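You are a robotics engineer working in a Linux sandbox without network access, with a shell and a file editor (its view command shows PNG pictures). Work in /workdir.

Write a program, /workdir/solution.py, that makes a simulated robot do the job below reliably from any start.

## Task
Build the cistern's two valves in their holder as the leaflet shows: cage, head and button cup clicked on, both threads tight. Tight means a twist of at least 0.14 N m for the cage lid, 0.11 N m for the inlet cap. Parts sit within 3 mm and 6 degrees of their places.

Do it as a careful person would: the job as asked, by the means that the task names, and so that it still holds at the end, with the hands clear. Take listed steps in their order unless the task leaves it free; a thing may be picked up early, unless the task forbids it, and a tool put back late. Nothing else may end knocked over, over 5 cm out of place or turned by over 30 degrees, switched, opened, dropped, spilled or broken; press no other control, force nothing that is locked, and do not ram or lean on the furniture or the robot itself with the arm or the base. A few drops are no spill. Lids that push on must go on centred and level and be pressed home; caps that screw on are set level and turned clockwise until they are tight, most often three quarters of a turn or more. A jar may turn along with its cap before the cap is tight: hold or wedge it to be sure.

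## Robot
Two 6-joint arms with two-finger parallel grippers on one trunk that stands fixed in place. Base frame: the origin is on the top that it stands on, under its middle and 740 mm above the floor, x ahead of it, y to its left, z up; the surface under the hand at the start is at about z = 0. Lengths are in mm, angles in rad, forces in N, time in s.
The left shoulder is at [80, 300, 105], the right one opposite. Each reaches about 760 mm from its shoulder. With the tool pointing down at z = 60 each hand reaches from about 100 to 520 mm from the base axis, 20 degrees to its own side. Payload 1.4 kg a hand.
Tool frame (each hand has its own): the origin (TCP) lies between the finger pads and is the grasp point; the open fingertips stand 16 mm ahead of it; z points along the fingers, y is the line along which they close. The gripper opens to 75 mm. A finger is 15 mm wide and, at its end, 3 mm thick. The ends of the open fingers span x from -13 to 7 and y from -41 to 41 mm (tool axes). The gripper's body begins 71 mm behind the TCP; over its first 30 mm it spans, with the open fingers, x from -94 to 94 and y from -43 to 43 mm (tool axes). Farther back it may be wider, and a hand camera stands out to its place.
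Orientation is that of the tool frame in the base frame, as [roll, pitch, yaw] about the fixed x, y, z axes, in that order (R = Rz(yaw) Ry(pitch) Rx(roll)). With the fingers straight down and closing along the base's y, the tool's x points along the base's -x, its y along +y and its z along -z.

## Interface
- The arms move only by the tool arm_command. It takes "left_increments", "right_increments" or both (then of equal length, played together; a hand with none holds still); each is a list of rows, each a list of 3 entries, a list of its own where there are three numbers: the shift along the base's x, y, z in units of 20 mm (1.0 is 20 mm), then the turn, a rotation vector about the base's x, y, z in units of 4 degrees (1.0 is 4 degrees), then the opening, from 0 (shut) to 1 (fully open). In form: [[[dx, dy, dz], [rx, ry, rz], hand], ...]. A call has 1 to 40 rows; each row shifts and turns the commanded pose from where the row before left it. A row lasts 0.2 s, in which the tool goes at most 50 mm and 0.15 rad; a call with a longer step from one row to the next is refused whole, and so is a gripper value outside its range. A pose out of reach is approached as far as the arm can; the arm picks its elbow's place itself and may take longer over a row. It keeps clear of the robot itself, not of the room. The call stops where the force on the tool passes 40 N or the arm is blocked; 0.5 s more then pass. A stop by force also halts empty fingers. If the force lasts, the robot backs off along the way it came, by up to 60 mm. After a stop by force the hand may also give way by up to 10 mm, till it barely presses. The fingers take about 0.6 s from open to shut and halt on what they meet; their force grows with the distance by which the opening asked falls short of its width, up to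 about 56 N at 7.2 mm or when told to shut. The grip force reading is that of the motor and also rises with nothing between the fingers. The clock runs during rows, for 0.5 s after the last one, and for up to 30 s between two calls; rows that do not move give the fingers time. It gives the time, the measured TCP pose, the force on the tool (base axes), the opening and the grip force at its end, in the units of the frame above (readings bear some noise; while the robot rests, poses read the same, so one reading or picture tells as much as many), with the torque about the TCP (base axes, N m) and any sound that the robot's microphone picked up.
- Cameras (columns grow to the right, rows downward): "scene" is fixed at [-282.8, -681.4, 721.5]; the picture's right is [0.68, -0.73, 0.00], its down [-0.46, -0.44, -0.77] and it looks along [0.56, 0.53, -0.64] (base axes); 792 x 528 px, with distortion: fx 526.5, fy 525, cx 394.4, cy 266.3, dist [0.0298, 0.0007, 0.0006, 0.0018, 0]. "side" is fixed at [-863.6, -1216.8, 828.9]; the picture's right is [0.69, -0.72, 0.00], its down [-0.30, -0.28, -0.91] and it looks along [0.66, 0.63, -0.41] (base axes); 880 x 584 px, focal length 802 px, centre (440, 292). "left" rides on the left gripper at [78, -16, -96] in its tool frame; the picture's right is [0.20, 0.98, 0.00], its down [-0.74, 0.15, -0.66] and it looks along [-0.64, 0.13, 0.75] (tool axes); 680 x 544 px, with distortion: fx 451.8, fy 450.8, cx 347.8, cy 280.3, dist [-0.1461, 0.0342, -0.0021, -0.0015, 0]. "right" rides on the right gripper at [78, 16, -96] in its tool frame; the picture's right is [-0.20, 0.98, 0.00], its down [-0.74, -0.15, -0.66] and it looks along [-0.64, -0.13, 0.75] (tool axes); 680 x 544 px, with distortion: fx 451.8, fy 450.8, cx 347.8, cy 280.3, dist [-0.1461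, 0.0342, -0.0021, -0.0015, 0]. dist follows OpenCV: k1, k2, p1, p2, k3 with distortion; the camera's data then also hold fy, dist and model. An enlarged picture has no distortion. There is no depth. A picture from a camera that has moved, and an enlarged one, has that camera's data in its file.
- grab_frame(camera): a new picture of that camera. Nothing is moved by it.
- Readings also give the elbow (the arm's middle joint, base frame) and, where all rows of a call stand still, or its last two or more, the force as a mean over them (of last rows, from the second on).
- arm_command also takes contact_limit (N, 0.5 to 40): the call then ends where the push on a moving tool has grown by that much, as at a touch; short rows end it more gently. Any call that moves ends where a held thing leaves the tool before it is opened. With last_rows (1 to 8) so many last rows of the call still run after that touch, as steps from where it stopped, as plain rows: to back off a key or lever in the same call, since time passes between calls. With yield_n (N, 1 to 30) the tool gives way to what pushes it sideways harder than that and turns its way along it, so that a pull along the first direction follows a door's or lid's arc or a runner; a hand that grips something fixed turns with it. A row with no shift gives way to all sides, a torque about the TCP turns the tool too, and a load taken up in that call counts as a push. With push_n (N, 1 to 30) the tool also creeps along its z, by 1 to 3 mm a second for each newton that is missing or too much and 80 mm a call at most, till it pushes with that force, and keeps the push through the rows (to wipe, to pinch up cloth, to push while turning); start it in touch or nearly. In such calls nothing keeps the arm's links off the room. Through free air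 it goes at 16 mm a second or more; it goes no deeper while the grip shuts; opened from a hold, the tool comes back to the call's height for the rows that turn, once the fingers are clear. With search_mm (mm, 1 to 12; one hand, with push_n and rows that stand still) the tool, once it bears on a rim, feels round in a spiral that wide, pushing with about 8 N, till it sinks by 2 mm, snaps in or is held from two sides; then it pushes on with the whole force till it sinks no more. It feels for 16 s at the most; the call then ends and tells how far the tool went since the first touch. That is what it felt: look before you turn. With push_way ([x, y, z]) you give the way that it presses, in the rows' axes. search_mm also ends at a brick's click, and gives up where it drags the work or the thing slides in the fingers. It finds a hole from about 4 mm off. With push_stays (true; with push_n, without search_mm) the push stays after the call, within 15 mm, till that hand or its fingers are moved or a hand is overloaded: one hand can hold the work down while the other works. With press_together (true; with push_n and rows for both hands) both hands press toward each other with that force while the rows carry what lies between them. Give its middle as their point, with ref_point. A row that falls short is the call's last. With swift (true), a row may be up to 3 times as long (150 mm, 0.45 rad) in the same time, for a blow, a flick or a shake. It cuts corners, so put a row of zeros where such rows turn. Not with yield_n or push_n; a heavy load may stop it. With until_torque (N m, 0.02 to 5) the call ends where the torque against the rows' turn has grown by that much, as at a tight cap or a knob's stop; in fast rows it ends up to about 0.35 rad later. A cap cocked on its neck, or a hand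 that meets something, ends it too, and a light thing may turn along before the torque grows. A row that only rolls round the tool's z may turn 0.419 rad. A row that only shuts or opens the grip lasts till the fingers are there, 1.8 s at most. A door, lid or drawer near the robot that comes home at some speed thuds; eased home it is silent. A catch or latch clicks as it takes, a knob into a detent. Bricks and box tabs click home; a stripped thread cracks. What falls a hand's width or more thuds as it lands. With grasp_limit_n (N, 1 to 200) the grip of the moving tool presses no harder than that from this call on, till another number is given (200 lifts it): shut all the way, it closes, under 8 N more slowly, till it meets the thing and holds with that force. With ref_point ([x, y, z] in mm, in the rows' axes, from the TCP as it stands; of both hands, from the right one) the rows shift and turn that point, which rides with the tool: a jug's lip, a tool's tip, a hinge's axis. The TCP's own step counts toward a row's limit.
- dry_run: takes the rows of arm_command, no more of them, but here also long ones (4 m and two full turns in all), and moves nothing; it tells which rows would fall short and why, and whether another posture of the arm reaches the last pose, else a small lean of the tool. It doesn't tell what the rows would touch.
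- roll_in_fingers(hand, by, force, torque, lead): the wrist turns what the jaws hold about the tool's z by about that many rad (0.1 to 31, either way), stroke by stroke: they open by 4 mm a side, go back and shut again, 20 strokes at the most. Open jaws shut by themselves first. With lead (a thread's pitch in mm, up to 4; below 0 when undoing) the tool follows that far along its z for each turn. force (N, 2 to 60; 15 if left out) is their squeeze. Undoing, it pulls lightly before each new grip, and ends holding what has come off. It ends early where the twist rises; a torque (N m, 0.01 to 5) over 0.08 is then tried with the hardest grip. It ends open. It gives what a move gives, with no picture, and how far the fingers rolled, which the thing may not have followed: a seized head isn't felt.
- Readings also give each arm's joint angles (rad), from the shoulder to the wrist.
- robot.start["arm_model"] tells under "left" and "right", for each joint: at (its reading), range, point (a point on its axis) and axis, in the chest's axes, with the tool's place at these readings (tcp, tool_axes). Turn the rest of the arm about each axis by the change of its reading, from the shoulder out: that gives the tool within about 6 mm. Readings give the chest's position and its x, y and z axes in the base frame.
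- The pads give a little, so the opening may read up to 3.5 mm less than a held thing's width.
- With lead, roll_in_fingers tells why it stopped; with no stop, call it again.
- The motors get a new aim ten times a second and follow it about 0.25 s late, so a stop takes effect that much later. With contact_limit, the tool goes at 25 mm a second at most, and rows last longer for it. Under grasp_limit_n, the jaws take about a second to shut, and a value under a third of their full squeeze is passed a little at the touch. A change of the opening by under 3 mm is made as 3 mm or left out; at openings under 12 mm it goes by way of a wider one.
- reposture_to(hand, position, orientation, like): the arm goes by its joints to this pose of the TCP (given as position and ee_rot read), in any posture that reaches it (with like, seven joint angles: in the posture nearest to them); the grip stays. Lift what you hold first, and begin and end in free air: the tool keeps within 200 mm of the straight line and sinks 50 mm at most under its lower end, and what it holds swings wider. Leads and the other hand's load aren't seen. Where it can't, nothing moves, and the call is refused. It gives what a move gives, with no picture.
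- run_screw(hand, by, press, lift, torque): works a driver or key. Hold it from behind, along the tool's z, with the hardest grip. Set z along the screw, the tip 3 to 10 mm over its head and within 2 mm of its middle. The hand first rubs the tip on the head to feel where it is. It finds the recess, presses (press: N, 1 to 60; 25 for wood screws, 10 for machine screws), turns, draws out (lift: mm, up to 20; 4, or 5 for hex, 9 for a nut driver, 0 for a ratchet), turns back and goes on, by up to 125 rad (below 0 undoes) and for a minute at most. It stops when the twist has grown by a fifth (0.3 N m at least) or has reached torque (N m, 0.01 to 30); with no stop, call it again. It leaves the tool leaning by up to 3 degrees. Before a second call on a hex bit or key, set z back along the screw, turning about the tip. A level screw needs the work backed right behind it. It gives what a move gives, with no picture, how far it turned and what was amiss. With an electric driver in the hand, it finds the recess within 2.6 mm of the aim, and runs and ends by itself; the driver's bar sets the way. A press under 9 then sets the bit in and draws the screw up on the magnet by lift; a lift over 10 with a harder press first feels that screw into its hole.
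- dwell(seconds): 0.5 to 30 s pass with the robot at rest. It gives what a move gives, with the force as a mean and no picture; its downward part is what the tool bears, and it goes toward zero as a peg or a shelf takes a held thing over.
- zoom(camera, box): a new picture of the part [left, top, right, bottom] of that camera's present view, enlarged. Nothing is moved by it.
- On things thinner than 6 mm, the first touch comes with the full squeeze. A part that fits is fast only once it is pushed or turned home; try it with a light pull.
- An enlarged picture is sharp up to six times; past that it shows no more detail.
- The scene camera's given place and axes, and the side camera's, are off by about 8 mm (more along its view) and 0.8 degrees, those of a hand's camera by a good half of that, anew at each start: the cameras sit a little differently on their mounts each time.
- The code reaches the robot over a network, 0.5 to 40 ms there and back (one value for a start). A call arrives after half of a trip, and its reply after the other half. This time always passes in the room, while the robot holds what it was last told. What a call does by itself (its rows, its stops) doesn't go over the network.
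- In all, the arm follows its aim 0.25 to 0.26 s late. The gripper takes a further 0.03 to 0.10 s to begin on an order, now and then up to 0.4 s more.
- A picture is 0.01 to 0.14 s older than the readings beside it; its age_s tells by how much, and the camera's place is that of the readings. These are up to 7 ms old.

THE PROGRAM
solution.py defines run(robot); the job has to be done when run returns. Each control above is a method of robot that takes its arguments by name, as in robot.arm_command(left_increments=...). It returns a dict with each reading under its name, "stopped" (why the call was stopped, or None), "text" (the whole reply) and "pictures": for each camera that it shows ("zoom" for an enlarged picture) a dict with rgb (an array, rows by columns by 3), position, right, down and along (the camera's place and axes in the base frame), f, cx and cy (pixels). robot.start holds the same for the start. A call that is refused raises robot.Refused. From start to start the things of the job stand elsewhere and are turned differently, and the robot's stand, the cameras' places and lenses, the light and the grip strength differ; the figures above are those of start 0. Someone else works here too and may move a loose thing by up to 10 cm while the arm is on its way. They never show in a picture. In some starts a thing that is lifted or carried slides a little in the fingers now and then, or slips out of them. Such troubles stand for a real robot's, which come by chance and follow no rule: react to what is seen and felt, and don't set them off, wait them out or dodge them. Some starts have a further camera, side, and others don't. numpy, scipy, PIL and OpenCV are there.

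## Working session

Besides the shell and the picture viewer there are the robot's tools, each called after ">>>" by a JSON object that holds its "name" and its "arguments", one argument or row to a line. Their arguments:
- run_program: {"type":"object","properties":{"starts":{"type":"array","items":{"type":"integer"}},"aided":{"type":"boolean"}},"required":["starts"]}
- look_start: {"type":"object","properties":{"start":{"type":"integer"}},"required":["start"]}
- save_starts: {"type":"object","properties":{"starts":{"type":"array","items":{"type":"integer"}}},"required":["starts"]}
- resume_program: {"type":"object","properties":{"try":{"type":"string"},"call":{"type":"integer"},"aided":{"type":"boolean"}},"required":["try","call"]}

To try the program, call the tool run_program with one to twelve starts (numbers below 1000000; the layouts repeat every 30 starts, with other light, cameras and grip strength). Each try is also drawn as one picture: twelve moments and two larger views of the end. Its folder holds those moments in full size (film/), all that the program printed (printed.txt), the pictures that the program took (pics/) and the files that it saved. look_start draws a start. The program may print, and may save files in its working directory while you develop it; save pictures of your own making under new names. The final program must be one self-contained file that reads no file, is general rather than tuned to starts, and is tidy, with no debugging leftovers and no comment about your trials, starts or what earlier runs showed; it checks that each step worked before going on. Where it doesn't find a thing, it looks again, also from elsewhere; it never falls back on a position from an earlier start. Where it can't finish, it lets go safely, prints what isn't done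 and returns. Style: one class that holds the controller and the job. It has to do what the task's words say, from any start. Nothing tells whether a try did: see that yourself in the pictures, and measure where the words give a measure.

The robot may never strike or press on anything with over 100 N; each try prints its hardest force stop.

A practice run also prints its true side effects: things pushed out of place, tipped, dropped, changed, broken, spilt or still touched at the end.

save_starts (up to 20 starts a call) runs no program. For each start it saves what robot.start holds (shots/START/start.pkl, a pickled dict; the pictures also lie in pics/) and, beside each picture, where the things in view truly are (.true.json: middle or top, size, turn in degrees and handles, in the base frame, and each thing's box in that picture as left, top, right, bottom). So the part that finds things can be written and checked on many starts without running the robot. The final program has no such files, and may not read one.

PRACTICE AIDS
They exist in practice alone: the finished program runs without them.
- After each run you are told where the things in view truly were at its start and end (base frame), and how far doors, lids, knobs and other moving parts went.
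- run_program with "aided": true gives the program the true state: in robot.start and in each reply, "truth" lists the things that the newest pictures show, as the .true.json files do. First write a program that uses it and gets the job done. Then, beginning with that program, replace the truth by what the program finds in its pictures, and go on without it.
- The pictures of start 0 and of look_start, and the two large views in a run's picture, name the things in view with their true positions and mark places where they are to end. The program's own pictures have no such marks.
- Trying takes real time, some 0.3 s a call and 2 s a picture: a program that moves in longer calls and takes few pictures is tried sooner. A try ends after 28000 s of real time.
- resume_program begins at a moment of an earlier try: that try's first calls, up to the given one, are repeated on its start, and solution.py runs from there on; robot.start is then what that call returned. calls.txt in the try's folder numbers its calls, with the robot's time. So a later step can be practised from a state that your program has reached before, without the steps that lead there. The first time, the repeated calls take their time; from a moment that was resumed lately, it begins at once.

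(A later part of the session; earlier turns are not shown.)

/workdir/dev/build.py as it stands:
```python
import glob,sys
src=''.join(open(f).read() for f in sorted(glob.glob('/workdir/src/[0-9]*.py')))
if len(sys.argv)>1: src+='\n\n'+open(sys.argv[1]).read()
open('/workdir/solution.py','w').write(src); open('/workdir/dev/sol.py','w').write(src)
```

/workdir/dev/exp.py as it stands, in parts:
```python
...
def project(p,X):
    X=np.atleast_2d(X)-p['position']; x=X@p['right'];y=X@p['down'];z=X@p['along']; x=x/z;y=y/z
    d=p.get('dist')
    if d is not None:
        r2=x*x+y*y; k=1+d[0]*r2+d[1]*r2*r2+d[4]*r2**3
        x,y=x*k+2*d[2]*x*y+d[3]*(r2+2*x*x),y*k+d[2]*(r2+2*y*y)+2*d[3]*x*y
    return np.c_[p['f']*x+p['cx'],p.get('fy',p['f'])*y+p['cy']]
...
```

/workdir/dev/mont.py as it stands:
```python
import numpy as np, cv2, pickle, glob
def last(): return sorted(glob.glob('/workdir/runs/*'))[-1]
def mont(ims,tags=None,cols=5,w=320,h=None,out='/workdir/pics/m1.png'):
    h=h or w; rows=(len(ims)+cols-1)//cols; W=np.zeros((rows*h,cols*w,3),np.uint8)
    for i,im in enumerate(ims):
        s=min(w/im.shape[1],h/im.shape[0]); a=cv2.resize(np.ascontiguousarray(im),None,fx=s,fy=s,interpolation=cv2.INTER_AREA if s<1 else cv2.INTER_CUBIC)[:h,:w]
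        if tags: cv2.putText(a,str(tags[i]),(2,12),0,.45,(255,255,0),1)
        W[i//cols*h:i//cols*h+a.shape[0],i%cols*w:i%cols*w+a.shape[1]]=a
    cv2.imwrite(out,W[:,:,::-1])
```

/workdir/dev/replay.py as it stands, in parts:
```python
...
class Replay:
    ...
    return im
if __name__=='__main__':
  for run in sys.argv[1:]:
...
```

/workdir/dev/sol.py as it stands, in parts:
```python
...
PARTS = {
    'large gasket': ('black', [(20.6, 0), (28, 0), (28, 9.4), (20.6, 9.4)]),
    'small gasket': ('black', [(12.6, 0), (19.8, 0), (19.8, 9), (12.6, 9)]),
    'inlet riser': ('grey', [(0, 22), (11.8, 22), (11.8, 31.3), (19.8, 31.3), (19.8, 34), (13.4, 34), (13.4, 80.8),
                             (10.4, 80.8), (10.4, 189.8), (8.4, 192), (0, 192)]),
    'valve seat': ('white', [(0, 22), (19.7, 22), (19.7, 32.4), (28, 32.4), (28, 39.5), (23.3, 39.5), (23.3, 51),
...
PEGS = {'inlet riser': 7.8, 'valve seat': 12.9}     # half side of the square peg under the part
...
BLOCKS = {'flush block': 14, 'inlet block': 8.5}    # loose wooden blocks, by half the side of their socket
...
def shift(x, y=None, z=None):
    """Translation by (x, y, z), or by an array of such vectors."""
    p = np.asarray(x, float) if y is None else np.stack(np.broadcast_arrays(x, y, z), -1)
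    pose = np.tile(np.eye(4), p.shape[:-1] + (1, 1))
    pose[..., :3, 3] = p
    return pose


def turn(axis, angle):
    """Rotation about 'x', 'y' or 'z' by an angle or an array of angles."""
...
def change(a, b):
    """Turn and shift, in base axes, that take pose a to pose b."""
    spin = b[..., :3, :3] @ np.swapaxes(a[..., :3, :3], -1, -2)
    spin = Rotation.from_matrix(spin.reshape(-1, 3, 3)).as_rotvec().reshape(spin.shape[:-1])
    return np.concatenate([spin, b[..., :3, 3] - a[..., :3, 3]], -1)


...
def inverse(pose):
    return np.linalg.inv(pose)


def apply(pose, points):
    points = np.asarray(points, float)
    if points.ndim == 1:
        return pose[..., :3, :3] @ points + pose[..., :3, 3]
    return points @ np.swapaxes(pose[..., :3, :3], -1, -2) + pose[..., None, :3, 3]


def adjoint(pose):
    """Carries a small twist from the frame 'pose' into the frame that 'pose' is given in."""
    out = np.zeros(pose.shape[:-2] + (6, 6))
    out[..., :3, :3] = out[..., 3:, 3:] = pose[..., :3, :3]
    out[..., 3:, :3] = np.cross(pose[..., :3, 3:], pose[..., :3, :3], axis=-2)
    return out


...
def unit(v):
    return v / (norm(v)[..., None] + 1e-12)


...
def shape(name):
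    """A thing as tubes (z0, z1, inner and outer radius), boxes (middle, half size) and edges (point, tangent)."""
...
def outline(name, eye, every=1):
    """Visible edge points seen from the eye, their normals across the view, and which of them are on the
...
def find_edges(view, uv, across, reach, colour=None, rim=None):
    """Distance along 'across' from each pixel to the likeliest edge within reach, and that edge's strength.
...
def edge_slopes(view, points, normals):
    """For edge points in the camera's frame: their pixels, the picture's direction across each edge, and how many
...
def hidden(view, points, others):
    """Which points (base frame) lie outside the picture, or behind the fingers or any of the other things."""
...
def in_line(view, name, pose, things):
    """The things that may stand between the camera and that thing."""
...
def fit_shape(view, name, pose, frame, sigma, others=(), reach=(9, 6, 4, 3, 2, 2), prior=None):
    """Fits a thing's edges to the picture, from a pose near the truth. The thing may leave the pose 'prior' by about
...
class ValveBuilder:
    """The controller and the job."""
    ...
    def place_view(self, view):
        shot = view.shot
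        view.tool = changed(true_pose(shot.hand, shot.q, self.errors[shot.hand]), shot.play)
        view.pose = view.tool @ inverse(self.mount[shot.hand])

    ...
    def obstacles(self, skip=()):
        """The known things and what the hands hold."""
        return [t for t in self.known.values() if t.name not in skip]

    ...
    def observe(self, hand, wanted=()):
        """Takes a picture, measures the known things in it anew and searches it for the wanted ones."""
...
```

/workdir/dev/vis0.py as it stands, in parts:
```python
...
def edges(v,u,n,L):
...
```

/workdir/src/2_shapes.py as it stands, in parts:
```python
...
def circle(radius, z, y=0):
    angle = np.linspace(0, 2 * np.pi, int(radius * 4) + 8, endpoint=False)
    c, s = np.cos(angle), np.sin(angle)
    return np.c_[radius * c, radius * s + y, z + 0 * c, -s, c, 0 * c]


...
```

View /workdir/pics/m1.png

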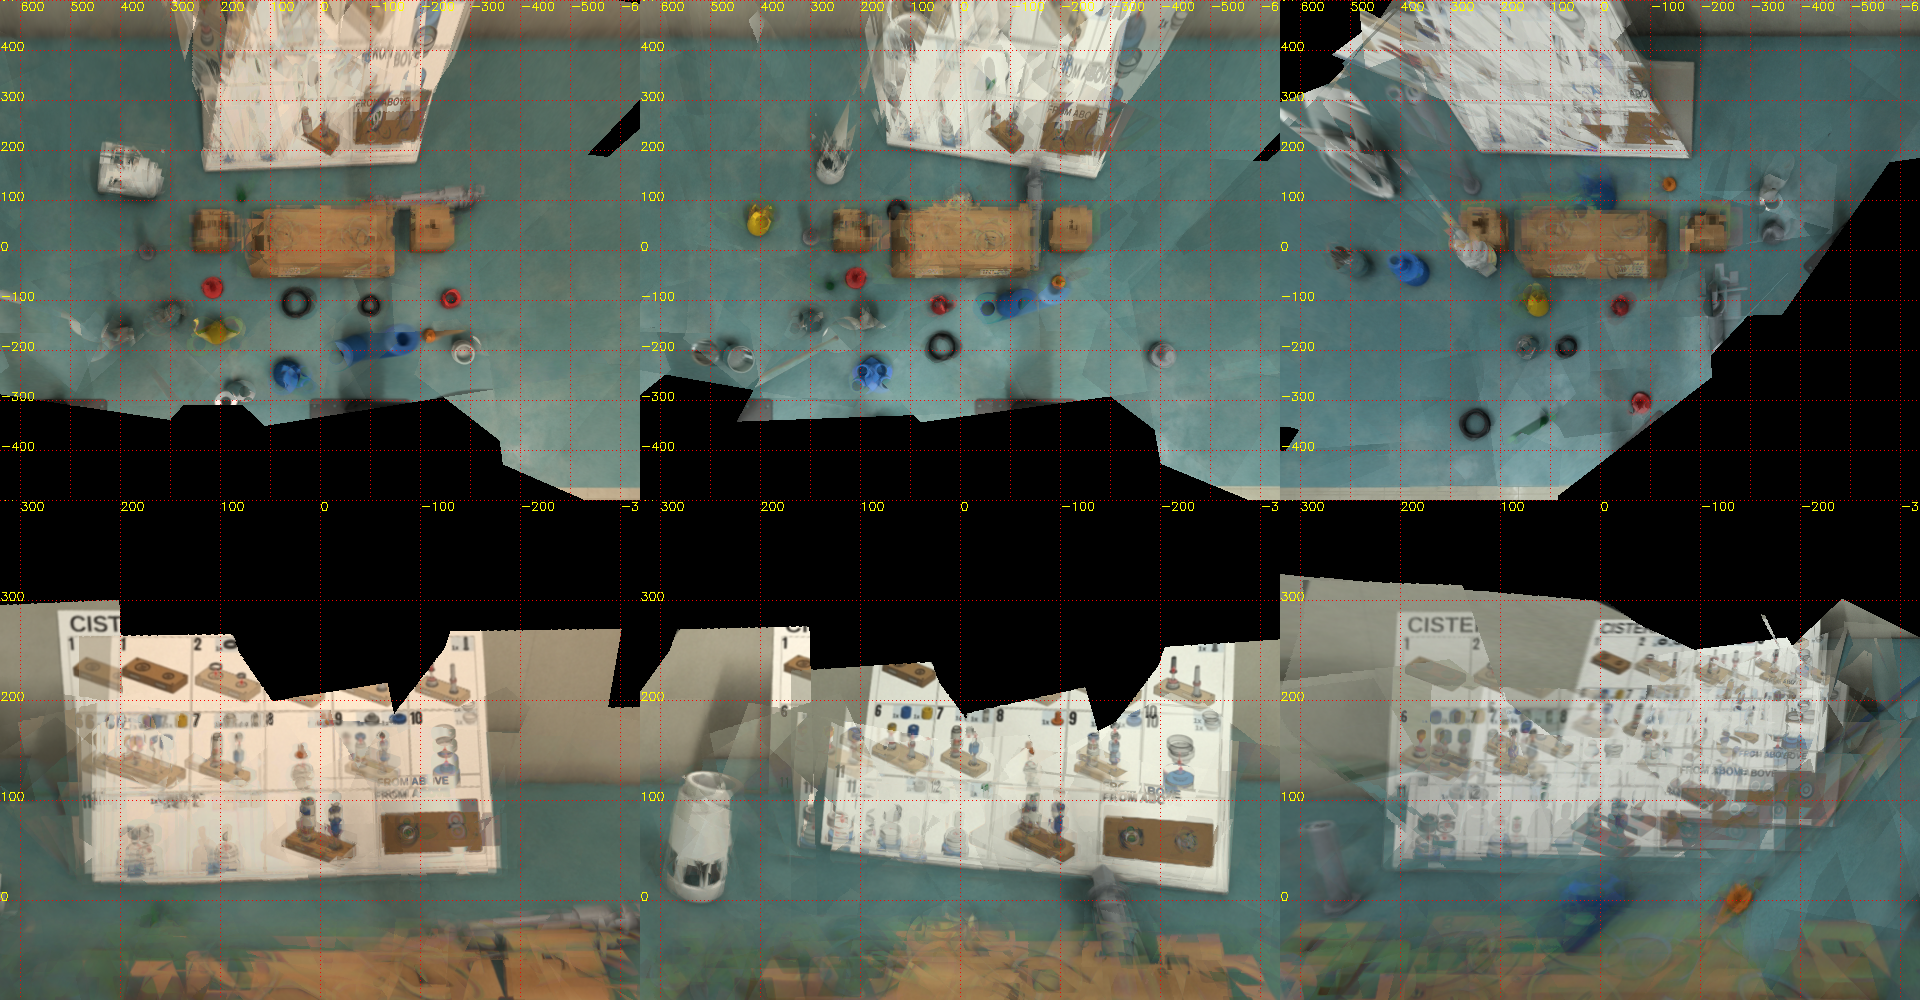

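```bash
cd /workdir; ls src runs
cd dev; cat > t8.py <<'E'
from replay import *
from scipy.optimize import least_squares
ims=[]
for s in (0,21,2,5):
    st=pickle.load(open(f'../shots/{s}/start.pkl','rb')); ims.append(st['pictures']['scene']['rgb'])
mont(ims,None,2,792,528)
for run in ('008_start21','008_start0','008_start6','008_start2','008_start5','008_start20'):
    k=pickle.load(open(f'../runs/{run}/b.pkl','rb'))['known']; H=k['holder'].pose
    print(H[:2,3],np.degrees(np.arctan2(H[1,0],H[0,0])).round(1),[((inverse(H)@k[n].pose)[:2,3],np.degrees(np.arctan2(*(inverse(H)@k[n].pose)[1::-1,0])).round()) for n in BLOCKS])
E
python t8.py; python - <<'E'
import json,glob,collections
N=collections.Counter()
for f in glob.glob('/workdir/shots/*/pics/*.true.json'):
    for t in json.load(open(f))['things']: N[t['name']]+=1
print(N)
E
```

```text
runs:
003_start1
004_start1
005_start1
006_start1
007_start1
008_start0
008_start2
008_start20
008_start21
008_start5
008_start6
009_start20

src:
1_base.py
2_shapes.py
3_more.py
4_core.py
5_see.py
[ 394.52 -227.13] -0.5 [(array([  29.66, -212.94]), np.float64(0.0)), (array([  29.67, -212.94]), np.float64(0.0))]
[ 380.3  -182.91] -1.5 [(array([  29.85, -213.1 ]), np.float64(-0.0)), (array([  29.87, -213.11]), np.float64(-0.0))]
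[408.76  59.54] -45.1 [(array([ 29.69, 218.07]), np.float64(90.0)), (array([ 29.69, 218.04]), np.float64(90.0))]
[ 383.78 -321.18] 1.5 [(array([ 29.93, 217.81]), np.float64(0.0)), (array([ 29.92, 217.82]), np.float64(0.0))]
[379.97  86.12] 1.2 [(array([ 29.69, 218.06]), np.float64(0.0)), (array([ 29.68, 218.05]), np.float64(0.0))]
[383.24 277.6 ] -0.3 [(array([ 30.24, 217.98]), np.float64(0.0)), (array([ 30.26, 217.97]), np.float64(0.0))]
Counter({'large gasket': 128, 'valve seat': 128, 'flush seal': 128, 'lift tube': 128, 'flush float': 128, 'full flush ring': 128, 'half flush stud': 128, 'inlet riser': 128, 'inlet float': 128, 'inlet diaphragm': 128, 'valve cage': 128, 'cage lid': 128, 'button cup': 128, 'inlet head': 128, 'small gasket': 124, 'height ring': 124, 'inlet cap': 4, 'riser holder': 4})
```

View /workdir/pics/m1.png

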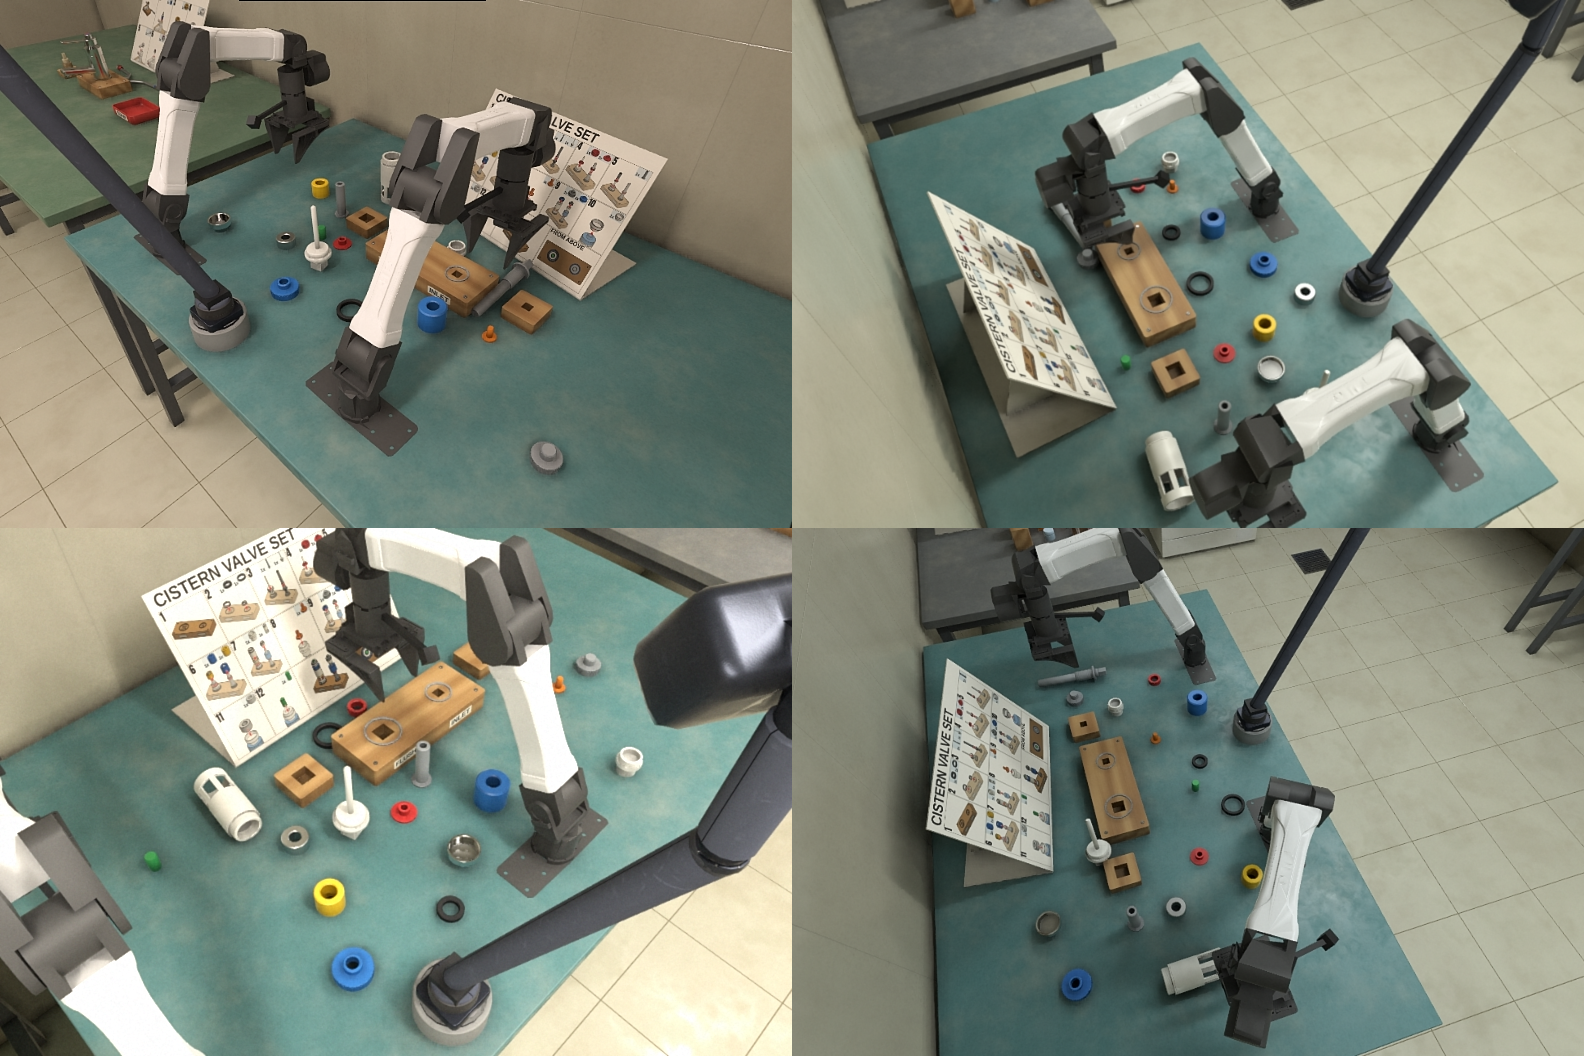

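```bash
cd /workdir/dev; cat > t8.py <<'E'
from replay import *
from scipy.optimize import least_squares
import exp
P={s:pickle.load(open(f'../shots/{s}/start.pkl','rb'))['pictures']['scene'] for s in (0,21,2,5)}
for s,C in ((5,{(-1,1):(155,131),(1,1):(134,302),(1,0):(260,342),(-1,0):(260,194)}),(21,{(-1,1):(137,192),(1,1):(211,378),(1,0):(323,408)}),(0,{(1,1):(494,89),(-1,1):(667,159),(-1,0):(581,299)})):
    def f(x):
        T=shift(x[0],x[1],0)@turn('z',x[2])@turn('y',x[3]); return np.r_[(exp.project(P[s],apply(T,[(0,a*x[4]/2,b*x[5]) for a,b in C]))-list(C.values())).ravel(),(x[4]-430)*.05,(x[5]-310)*.05]
    r=least_squares(f,[560,0,0,.3,420,300]); print(s,r.x,r.fun)
def ray(s,u):
    p=P[s]; d=unit(np.array(p['along'])+np.array(p['right'])*(u[0]-p['cx'])/p['f']+np.array(p['down'])*(u[1]-p['cy'])/p['f']); return np.array(p['position']),d
def tri(obs):
    A=0;b=0
    for s,u in obs: o,d=ray(s,u); M=np.eye(3)-np.outer(d,d); A=A+M; b=b+M@o
    return np.linalg.solve(A,b)
print('pole foot',tri([(0,(211,297)),(21,(580,270)),(2,(452,445)),(5,(462,182))]),'base',tri([(0,(219,322)),(21,(574,290)),(2,(452,475)),(5,(460,199))]))
o,d=ray(21,(740,40)); 
print('pole up',o+d*(0-o[1])/d[1]); o,d=ray(2,(720,322)); print(o+d*(0-o[1])/d[1]); o,d=ray(2,(700,140)); print(o+d*(0-o[1])/d[1])
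for u in ((413,470),(492,470)): o,d=ray(2,u); print(o+d*(35-o[2])/d[2])
for u in ((497,352),(527,371),(606,293),(572,275)): o,d=ray(2,u); print('plate',o+d*(0-o[2])/d[2])
E
python t8.py
```

```text
5 [512.55  14.58  -0.15   0.59 435.2  295.04] [ 1.33  0.07 -1.08 -0.09  1.39 -0.14 -1.63  0.2   0.26 -0.75]
21 [ 530.95 -210.24    0.      0.56  420.78  300.44] [-0.03 -0.05 -0.    0.01  0.03  0.02 -0.46 -0.48]
0 [ 567.82 -213.36   -0.16    0.52  428.37  300.92] [-0.01 -0.01  0.03 -0.02 -0.03  0.01 -0.08 -0.45]
pole foot [ -9.59   7.3  104.4 ] base [-12.93   9.42  38.03]
pole up [-189.76    0.    559.56]
[-162.3     0.    558.41]
[-109.1     0.    660.11]
[30.43 35.64 35.  ]
[-40.01 -36.54  35.  ]
plate [  78.7  -191.97    0.  ]
plate [  27.27 -198.98    0.  ]
plate [  27.99 -397.94    0.  ]
plate [  87.22 -388.26    0.  ]
```

```bash
cd /workdir
cd src; python - <<'E'
s=open('1_base.py').read()
s=s.replace("[(20.6, 0), (28, 0), (28, 9.4), (20.6, 9.4)]","[(21.8, 0), (28, 0), (28, 10.5), (21.8, 10.5), (20.3, 9), (20.3, 1.5)]")
s=s.replace("[(12.6, 0), (19.8, 0), (19.8, 9), (12.6, 9)]","[(13.8, 0), (19.8, 0), (19.8, 9.5), (13.8, 9.5), (12.3, 8), (12.3, 1.5)]")
open('1_base.py','w').write(s)
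E
cd ../dev; python build.py; cat > refine.py <<'E'
from replay import *
import sol
def ties(pr):
    ids=-np.ones(pr.shape,int); n=0
    for c in(0,1):
        for i in range(len(pr)):
            if pr[i,c]==0: continue
            if i and pr[i,c]==pr[i-1,c]: ids[i,c]=ids[i-1,c]
            elif i==len(pr)-1 and pr[i,c]==pr[0,c]: ids[i,c]=ids[0,c]
            else: ids[i,c]=n; n+=1
    return ids,n
def crop(v,name,pose,others):
    m=shape(name); P=apply(inverse(v.pose)@pose,m.edges[:,:3]); uv=project(v,P); H,W=v.hue.shape
    a=np.clip(uv.min(0)-14,0,(W,H)).astype(int); b=np.clip(uv.max(0)+14,0,(W,H)).astype(int); sl=np.s_[a[1]:b[1],a[0]:b[0]]
    w=SimpleNamespace(image=v.image[sl].copy(),hue=v.hue[sl].copy(),light=v.light[sl].copy(),fingers=v.fingers[sl].copy(),colours={},f=v.f,centre=v.centre-a,pose=v.pose,tool=v.tool)
    return w,pose.copy(),[SimpleNamespace(name=t.name,pose=t.pose.copy()) for t in in_line(v,name,pose,others)]
def refine(name,obs,rounds=4):
    pr=np.array(PARTS[name][1],float); ids,n=ties(pr); peg=name in PEGS
    for it in range(rounds):
        H=np.zeros((n+1,n+1)); g=np.zeros(n+1); Q=[]
        for v,pose,others,sig in obs:
            f=fit_shape(v,name,pose,shift(apply(pose,shape(name).middle)),sig,others,(4,3,2,2))
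            if not f or f.rim<.5: continue
            Q.append((f.rim,f.creases,f.filled,f.spilled)); T=f.pose; P,N,rim=outline(name,apply(inverse(T),v.pose[:3,3])); k=~hidden(v,apply(T,P),others); P,N,rim=P[k],N[k],rim[k]
            M=inverse(v.pose)@T; uv,ac,sl=edge_slopes(v,apply(M,P),N@M[:3,:3].T); L=3 if it<2 else 2; off,st=find_edges(v,uv,ac,L); sl=sl@M[:3,:3]
            w=np.minimum(st/10,1)**2/(1+(off/(.5*L))**2)**2*np.where(rim,1,.4); r=np.hypot(P[:,0],P[:,1]); d=np.hypot(r[:,None]-pr[:,0],P[:,2:]-pr[:,1]); vi=d.argmin(1); onv=d.min(1)<1e-6
            wi=abs(r[:,None]-pr[:,0]).argmin(1); wall=~onv&(abs(r-pr[wi,0])<1e-6); ar=(sl[:,:2]*P[:,:2]).sum(1)/r; J=np.zeros((len(P),n+1)); R=np.arange(len(P))
            for kk,col,val in((onv,ids[vi,0],ar),(onv,ids[vi,1],sl[:,2]),(wall,ids[wi,0],ar)): kk=kk&(col>=0); J[R[kk],col[kk]]=val[kk]
            if peg: kk=~onv&~wall; J[kk,n]=(ar*r/PEGS[name])[kk]
            Jp=np.c_[np.cross(P,sl),sl]@adjoint(inverse(T)@shift(apply(T,shape(name).middle))); A=Jp.T*w@Jp*.1+np.diag(1/np.square(sig)); B=Jp.T*w@J*.1
            e=change(np.eye(4),inverse(shift(apply(pose,shape(name).middle)))@T@inverse(pose)@shift(apply(pose,shape(name).middle)))
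            H+=J.T*w@J*.1-B.T@np.linalg.solve(A,B); g+=J.T*w@off*.1-B.T@np.linalg.solve(A,Jp.T*w@off*.1-e/np.square(sig))
        d=np.linalg.solve(H+np.eye(n+1)*20,g); pr=pr+np.where(ids>=0,d[ids],0); PARTS[name]=(PARTS[name][0],[tuple(map(float,p)) for p in pr.round(2)])
        if peg: PEGS[name]+=d[n]
        shape.cache_clear()
        if it==0: q0=np.mean(Q,0)
    print(name,len(Q),q0,np.mean(Q,0),PEGS.get(name,''),'\n   ',[tuple(map(float,p)) for p in pr.round(1)])
if __name__=='__main__':
    obs={n:[] for n in PARTS}
    for run in ('008_start21','008_start0','008_start6','008_start20'):
        R=Replay(run); b=ValveBuilder(R); V=[]
        while R.files: v=b.observe('left' if 'left' in R.files[0] else 'right',['holder',*BLOCKS,*PARTS]); v.colours={}; V.append(v)
        for s,t,*_ in b.sightings:
            v=[v for v in V if v.shot.index==s][0]; t=b.things[t]; b.place_view(v)
            if t.name in PARTS and b.known.get(t.name) is t and t.hits>1:
                obs[t.name].append((*crop(v,t.name,t.pose,b.obstacles()),(.004,.004,.02,.5,.5,.4) if t.hits>3 and t.pose[2,2]>.9 else (.01,.01,.02,2,2,1)))
    pickle.dump(obs,open('obs.pkl','wb'))
    for n in PARTS: refine(n,obs[n])
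E
export OMP_NUM_THREADS=1; python refine.py
```

```text
large gasket 0 nan nan  
    [(21.8, 0.0), (28.0, 0.0), (28.0, 10.5), (21.8, 10.5), (20.3, 9.0), (20.3, 1.5)]
small gasket 12 [0.68 0.55 0.8  0.05] [0.74 0.56 0.79 0.03]  
    [(13.7, 0.0), (19.8, 0.0), (19.8, 9.3), (13.5, 9.3), (12.1, 8.2), (12.1, 1.4)]
inlet riser 7 [0.74 0.45 0.93 0.16] [0.76 0.46 0.93 0.16] 7.69007706432291 
    [(0.0, 22.0), (11.7, 22.0), (11.7, 31.4), (19.8, 31.4), (19.8, 34.0), (13.3, 34.0), (13.3, 80.8), (10.5, 80.8), (10.5, 189.8), (8.4, 192.0), (0.0, 192.0)]
valve seat 20 [0.72 0.5  0.88 0.05] [0.78 0.52 0.91 0.05] 12.91220789699591 
    [(0.0, 21.9), (19.7, 21.9), (19.7, 32.7), (28.0, 32.7), (28.0, 39.6), (23.0, 39.6), (23.0, 50.7), (5.1, 50.7), (5.1, 151.0), (3.4, 152.9), (0.0, 152.9)]
height ring 12 [0.77 0.57 0.99 0.15] [0.81 0.62 0.98 0.12]  
    [(11.0, 0.0), (16.8, 0.0), (16.8, 13.9), (11.9, 13.9), (11.0, 12.6)]
flush seal 26 [0.9  0.74 0.99 0.04] [0.89 0.79 0.99 0.04]  
    [(5.4, 0.0), (20.9, 0.0), (20.9, 3.4), (9.3, 3.4), (9.3, 15.7), (5.9, 15.7), (5.4, 15.0)]
lift tube 18 [0.72 0.65 0.84 0.04] [0.73 0.67 0.85 0.04]  
    [(5.3, 0.0), (17.0, 0.0), (17.0, 3.3), (10.9, 3.3), (10.9, 84.3), (9.8, 85.7), (6.0, 85.7), (5.3, 85.1)]
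inlet float 19 [0.75 0.79 0.98 0.13] [0.76 0.82 0.98 0.15]  
    [(11.3, 0.0), (27.0, 0.0), (27.0, 45.0), (24.6, 47.7), (13.0, 47.7), (11.3, 45.9)]
flush float 26 [0.81 0.66 0.96 0.05] [0.83 0.69 0.97 0.05]  
    [(11.6, 0.0), (21.5, 0.0), (21.5, 34.0), (20.2, 35.7), (12.9, 35.7), (11.6, 34.1)]
inlet head 22 [0.84 0.52 0.93 0.07] [0.87 0.54 0.93 0.06]  
    [(0.0, 0.0), (16.0, 0.0), (16.0, 19.6), (21.1, 19.6), (21.1, 25.7), (18.0, 25.7), (18.0, 36.7), (17.3, 37.7), (14.7, 37.7), (14.7, 23.7), (0.0, 23.7)]
valve cage 18 [0.8  0.64 0.85 0.1 ] [0.8  0.65 0.85 0.09]  
    [(25.7, 0.0), (28.0, 0.0), (28.0, 105.9), (23.6, 105.9), (23.6, 119.8), (21.0, 119.8), (21.0, 104.0), (25.7, 104.0)]
inlet diaphragm 14 [0.67 0.62 0.78 0.01] [0.67 0.63 0.81 0.01]  
    [(0.0, 0.0), (13.2, 0.0), (13.2, 3.7), (5.9, 3.7), (5.9, 25.0), (4.8, 26.1), (0.0, 26.1)]
inlet cap 8 [0.79 0.47 0.78 0.07] [0.8  0.52 0.77 0.07]  
    [(0.0, 0.0), (22.4, 0.0), (22.4, 15.2), (11.1, 15.2), (11.1, 28.0), (10.0, 29.6), (0.0, 29.6)]
cage lid 17 [0.84 0.68 0.99 0.23] [0.85 0.71 0.99 0.21]  
    [(8.9, 0.0), (28.1, 0.0), (28.1, 15.4), (12.9, 15.4), (12.9, 26.4), (11.8, 27.7), (8.9, 27.7)]
button cup 10 [0.68 0.55 0.78 0.09] [0.7  0.55 0.77 0.06]  
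    [(0.0, 0.0), (17.0, 0.0), (17.0, 13.4), (24.7, 13.4), (24.7, 26.7), (22.8, 26.7), (21.6, 25.4), (21.6, 14.8), (0.0, 14.8)]
full flush ring 16 [0.7  0.66 0.78 0.04] [0.7  0.66 0.78 0.05]  
    [(9.5, 0.0), (20.9, 0.0), (20.9, 20.0), (19.7, 21.6), (10.6, 21.6), (9.5, 20.3)]
half flush stud 21 [0.72 0.38 0.95 0.09] [0.76 0.44 0.96 0.13]  
    [(0.0, 0.0), (8.7, 0.0), (8.7, 29.2), (7.8, 30.5), (0.0, 30.5)]
numpy/_core/fromnumeric.py:3860: RuntimeWarning: Mean of empty slice.
  return _methods._mean(a, axis=axis, dtype=dtype,
numpy/_core/_methods.py:144: RuntimeWarning: invalid value encountered in scalar divide
  ret = ret.dtype.type(ret / rcount)
```

```bash
cd /workdir/dev; cat > t9.py <<'E'
from replay import *
def show(v,name,T,others,k=4):
    P,N,rim=outline(name,apply(inverse(T),v.pose[:3,3])); s=~hidden(v,apply(T,P),others); P,N,rim=P[s],N[s],rim[s]; M=inverse(v.pose)@T
    uv,ac,sl=edge_slopes(v,apply(M,P),N@M[:3,:3].T); off,st=find_edges(v,uv,ac,2); k=380/max(v.hue.shape)
    im=cv2.resize(np.uint8(255*np.clip(v.image/255,0,1)**.7),None,fx=k,fy=k,interpolation=cv2.INTER_CUBIC)
    for u,o,g,r in zip(uv,off,st,rim):
        good=abs(o)<.8 and g>3; cv2.circle(im,tuple(np.int32(((u+.5)*k-.5)*16)),18,((0,255,0) if good else (255,0,0)) if r else ((0,255,255) if good else (255,0,255)),-1,cv2.LINE_AA,4)
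    return im
if __name__=='__main__':
  obs=pickle.load(open('obs.pkl','rb')); ims=[]
  for n in ('small gasket','inlet riser','valve seat','half flush stud','inlet diaphragm','lift tube','inlet float','inlet cap'):
    for v,T,o,sig in sorted(obs[n],key=lambda x:-x[0].hue.size)[:4:3]: ims.append(show(v,n,fit_shape(v,n,T,shift(T[:3,3]),sig,o,(3,2,2)).pose,o))
  mont(ims,None,5,380)
E
python t9.py
```

```text
(no output)
```

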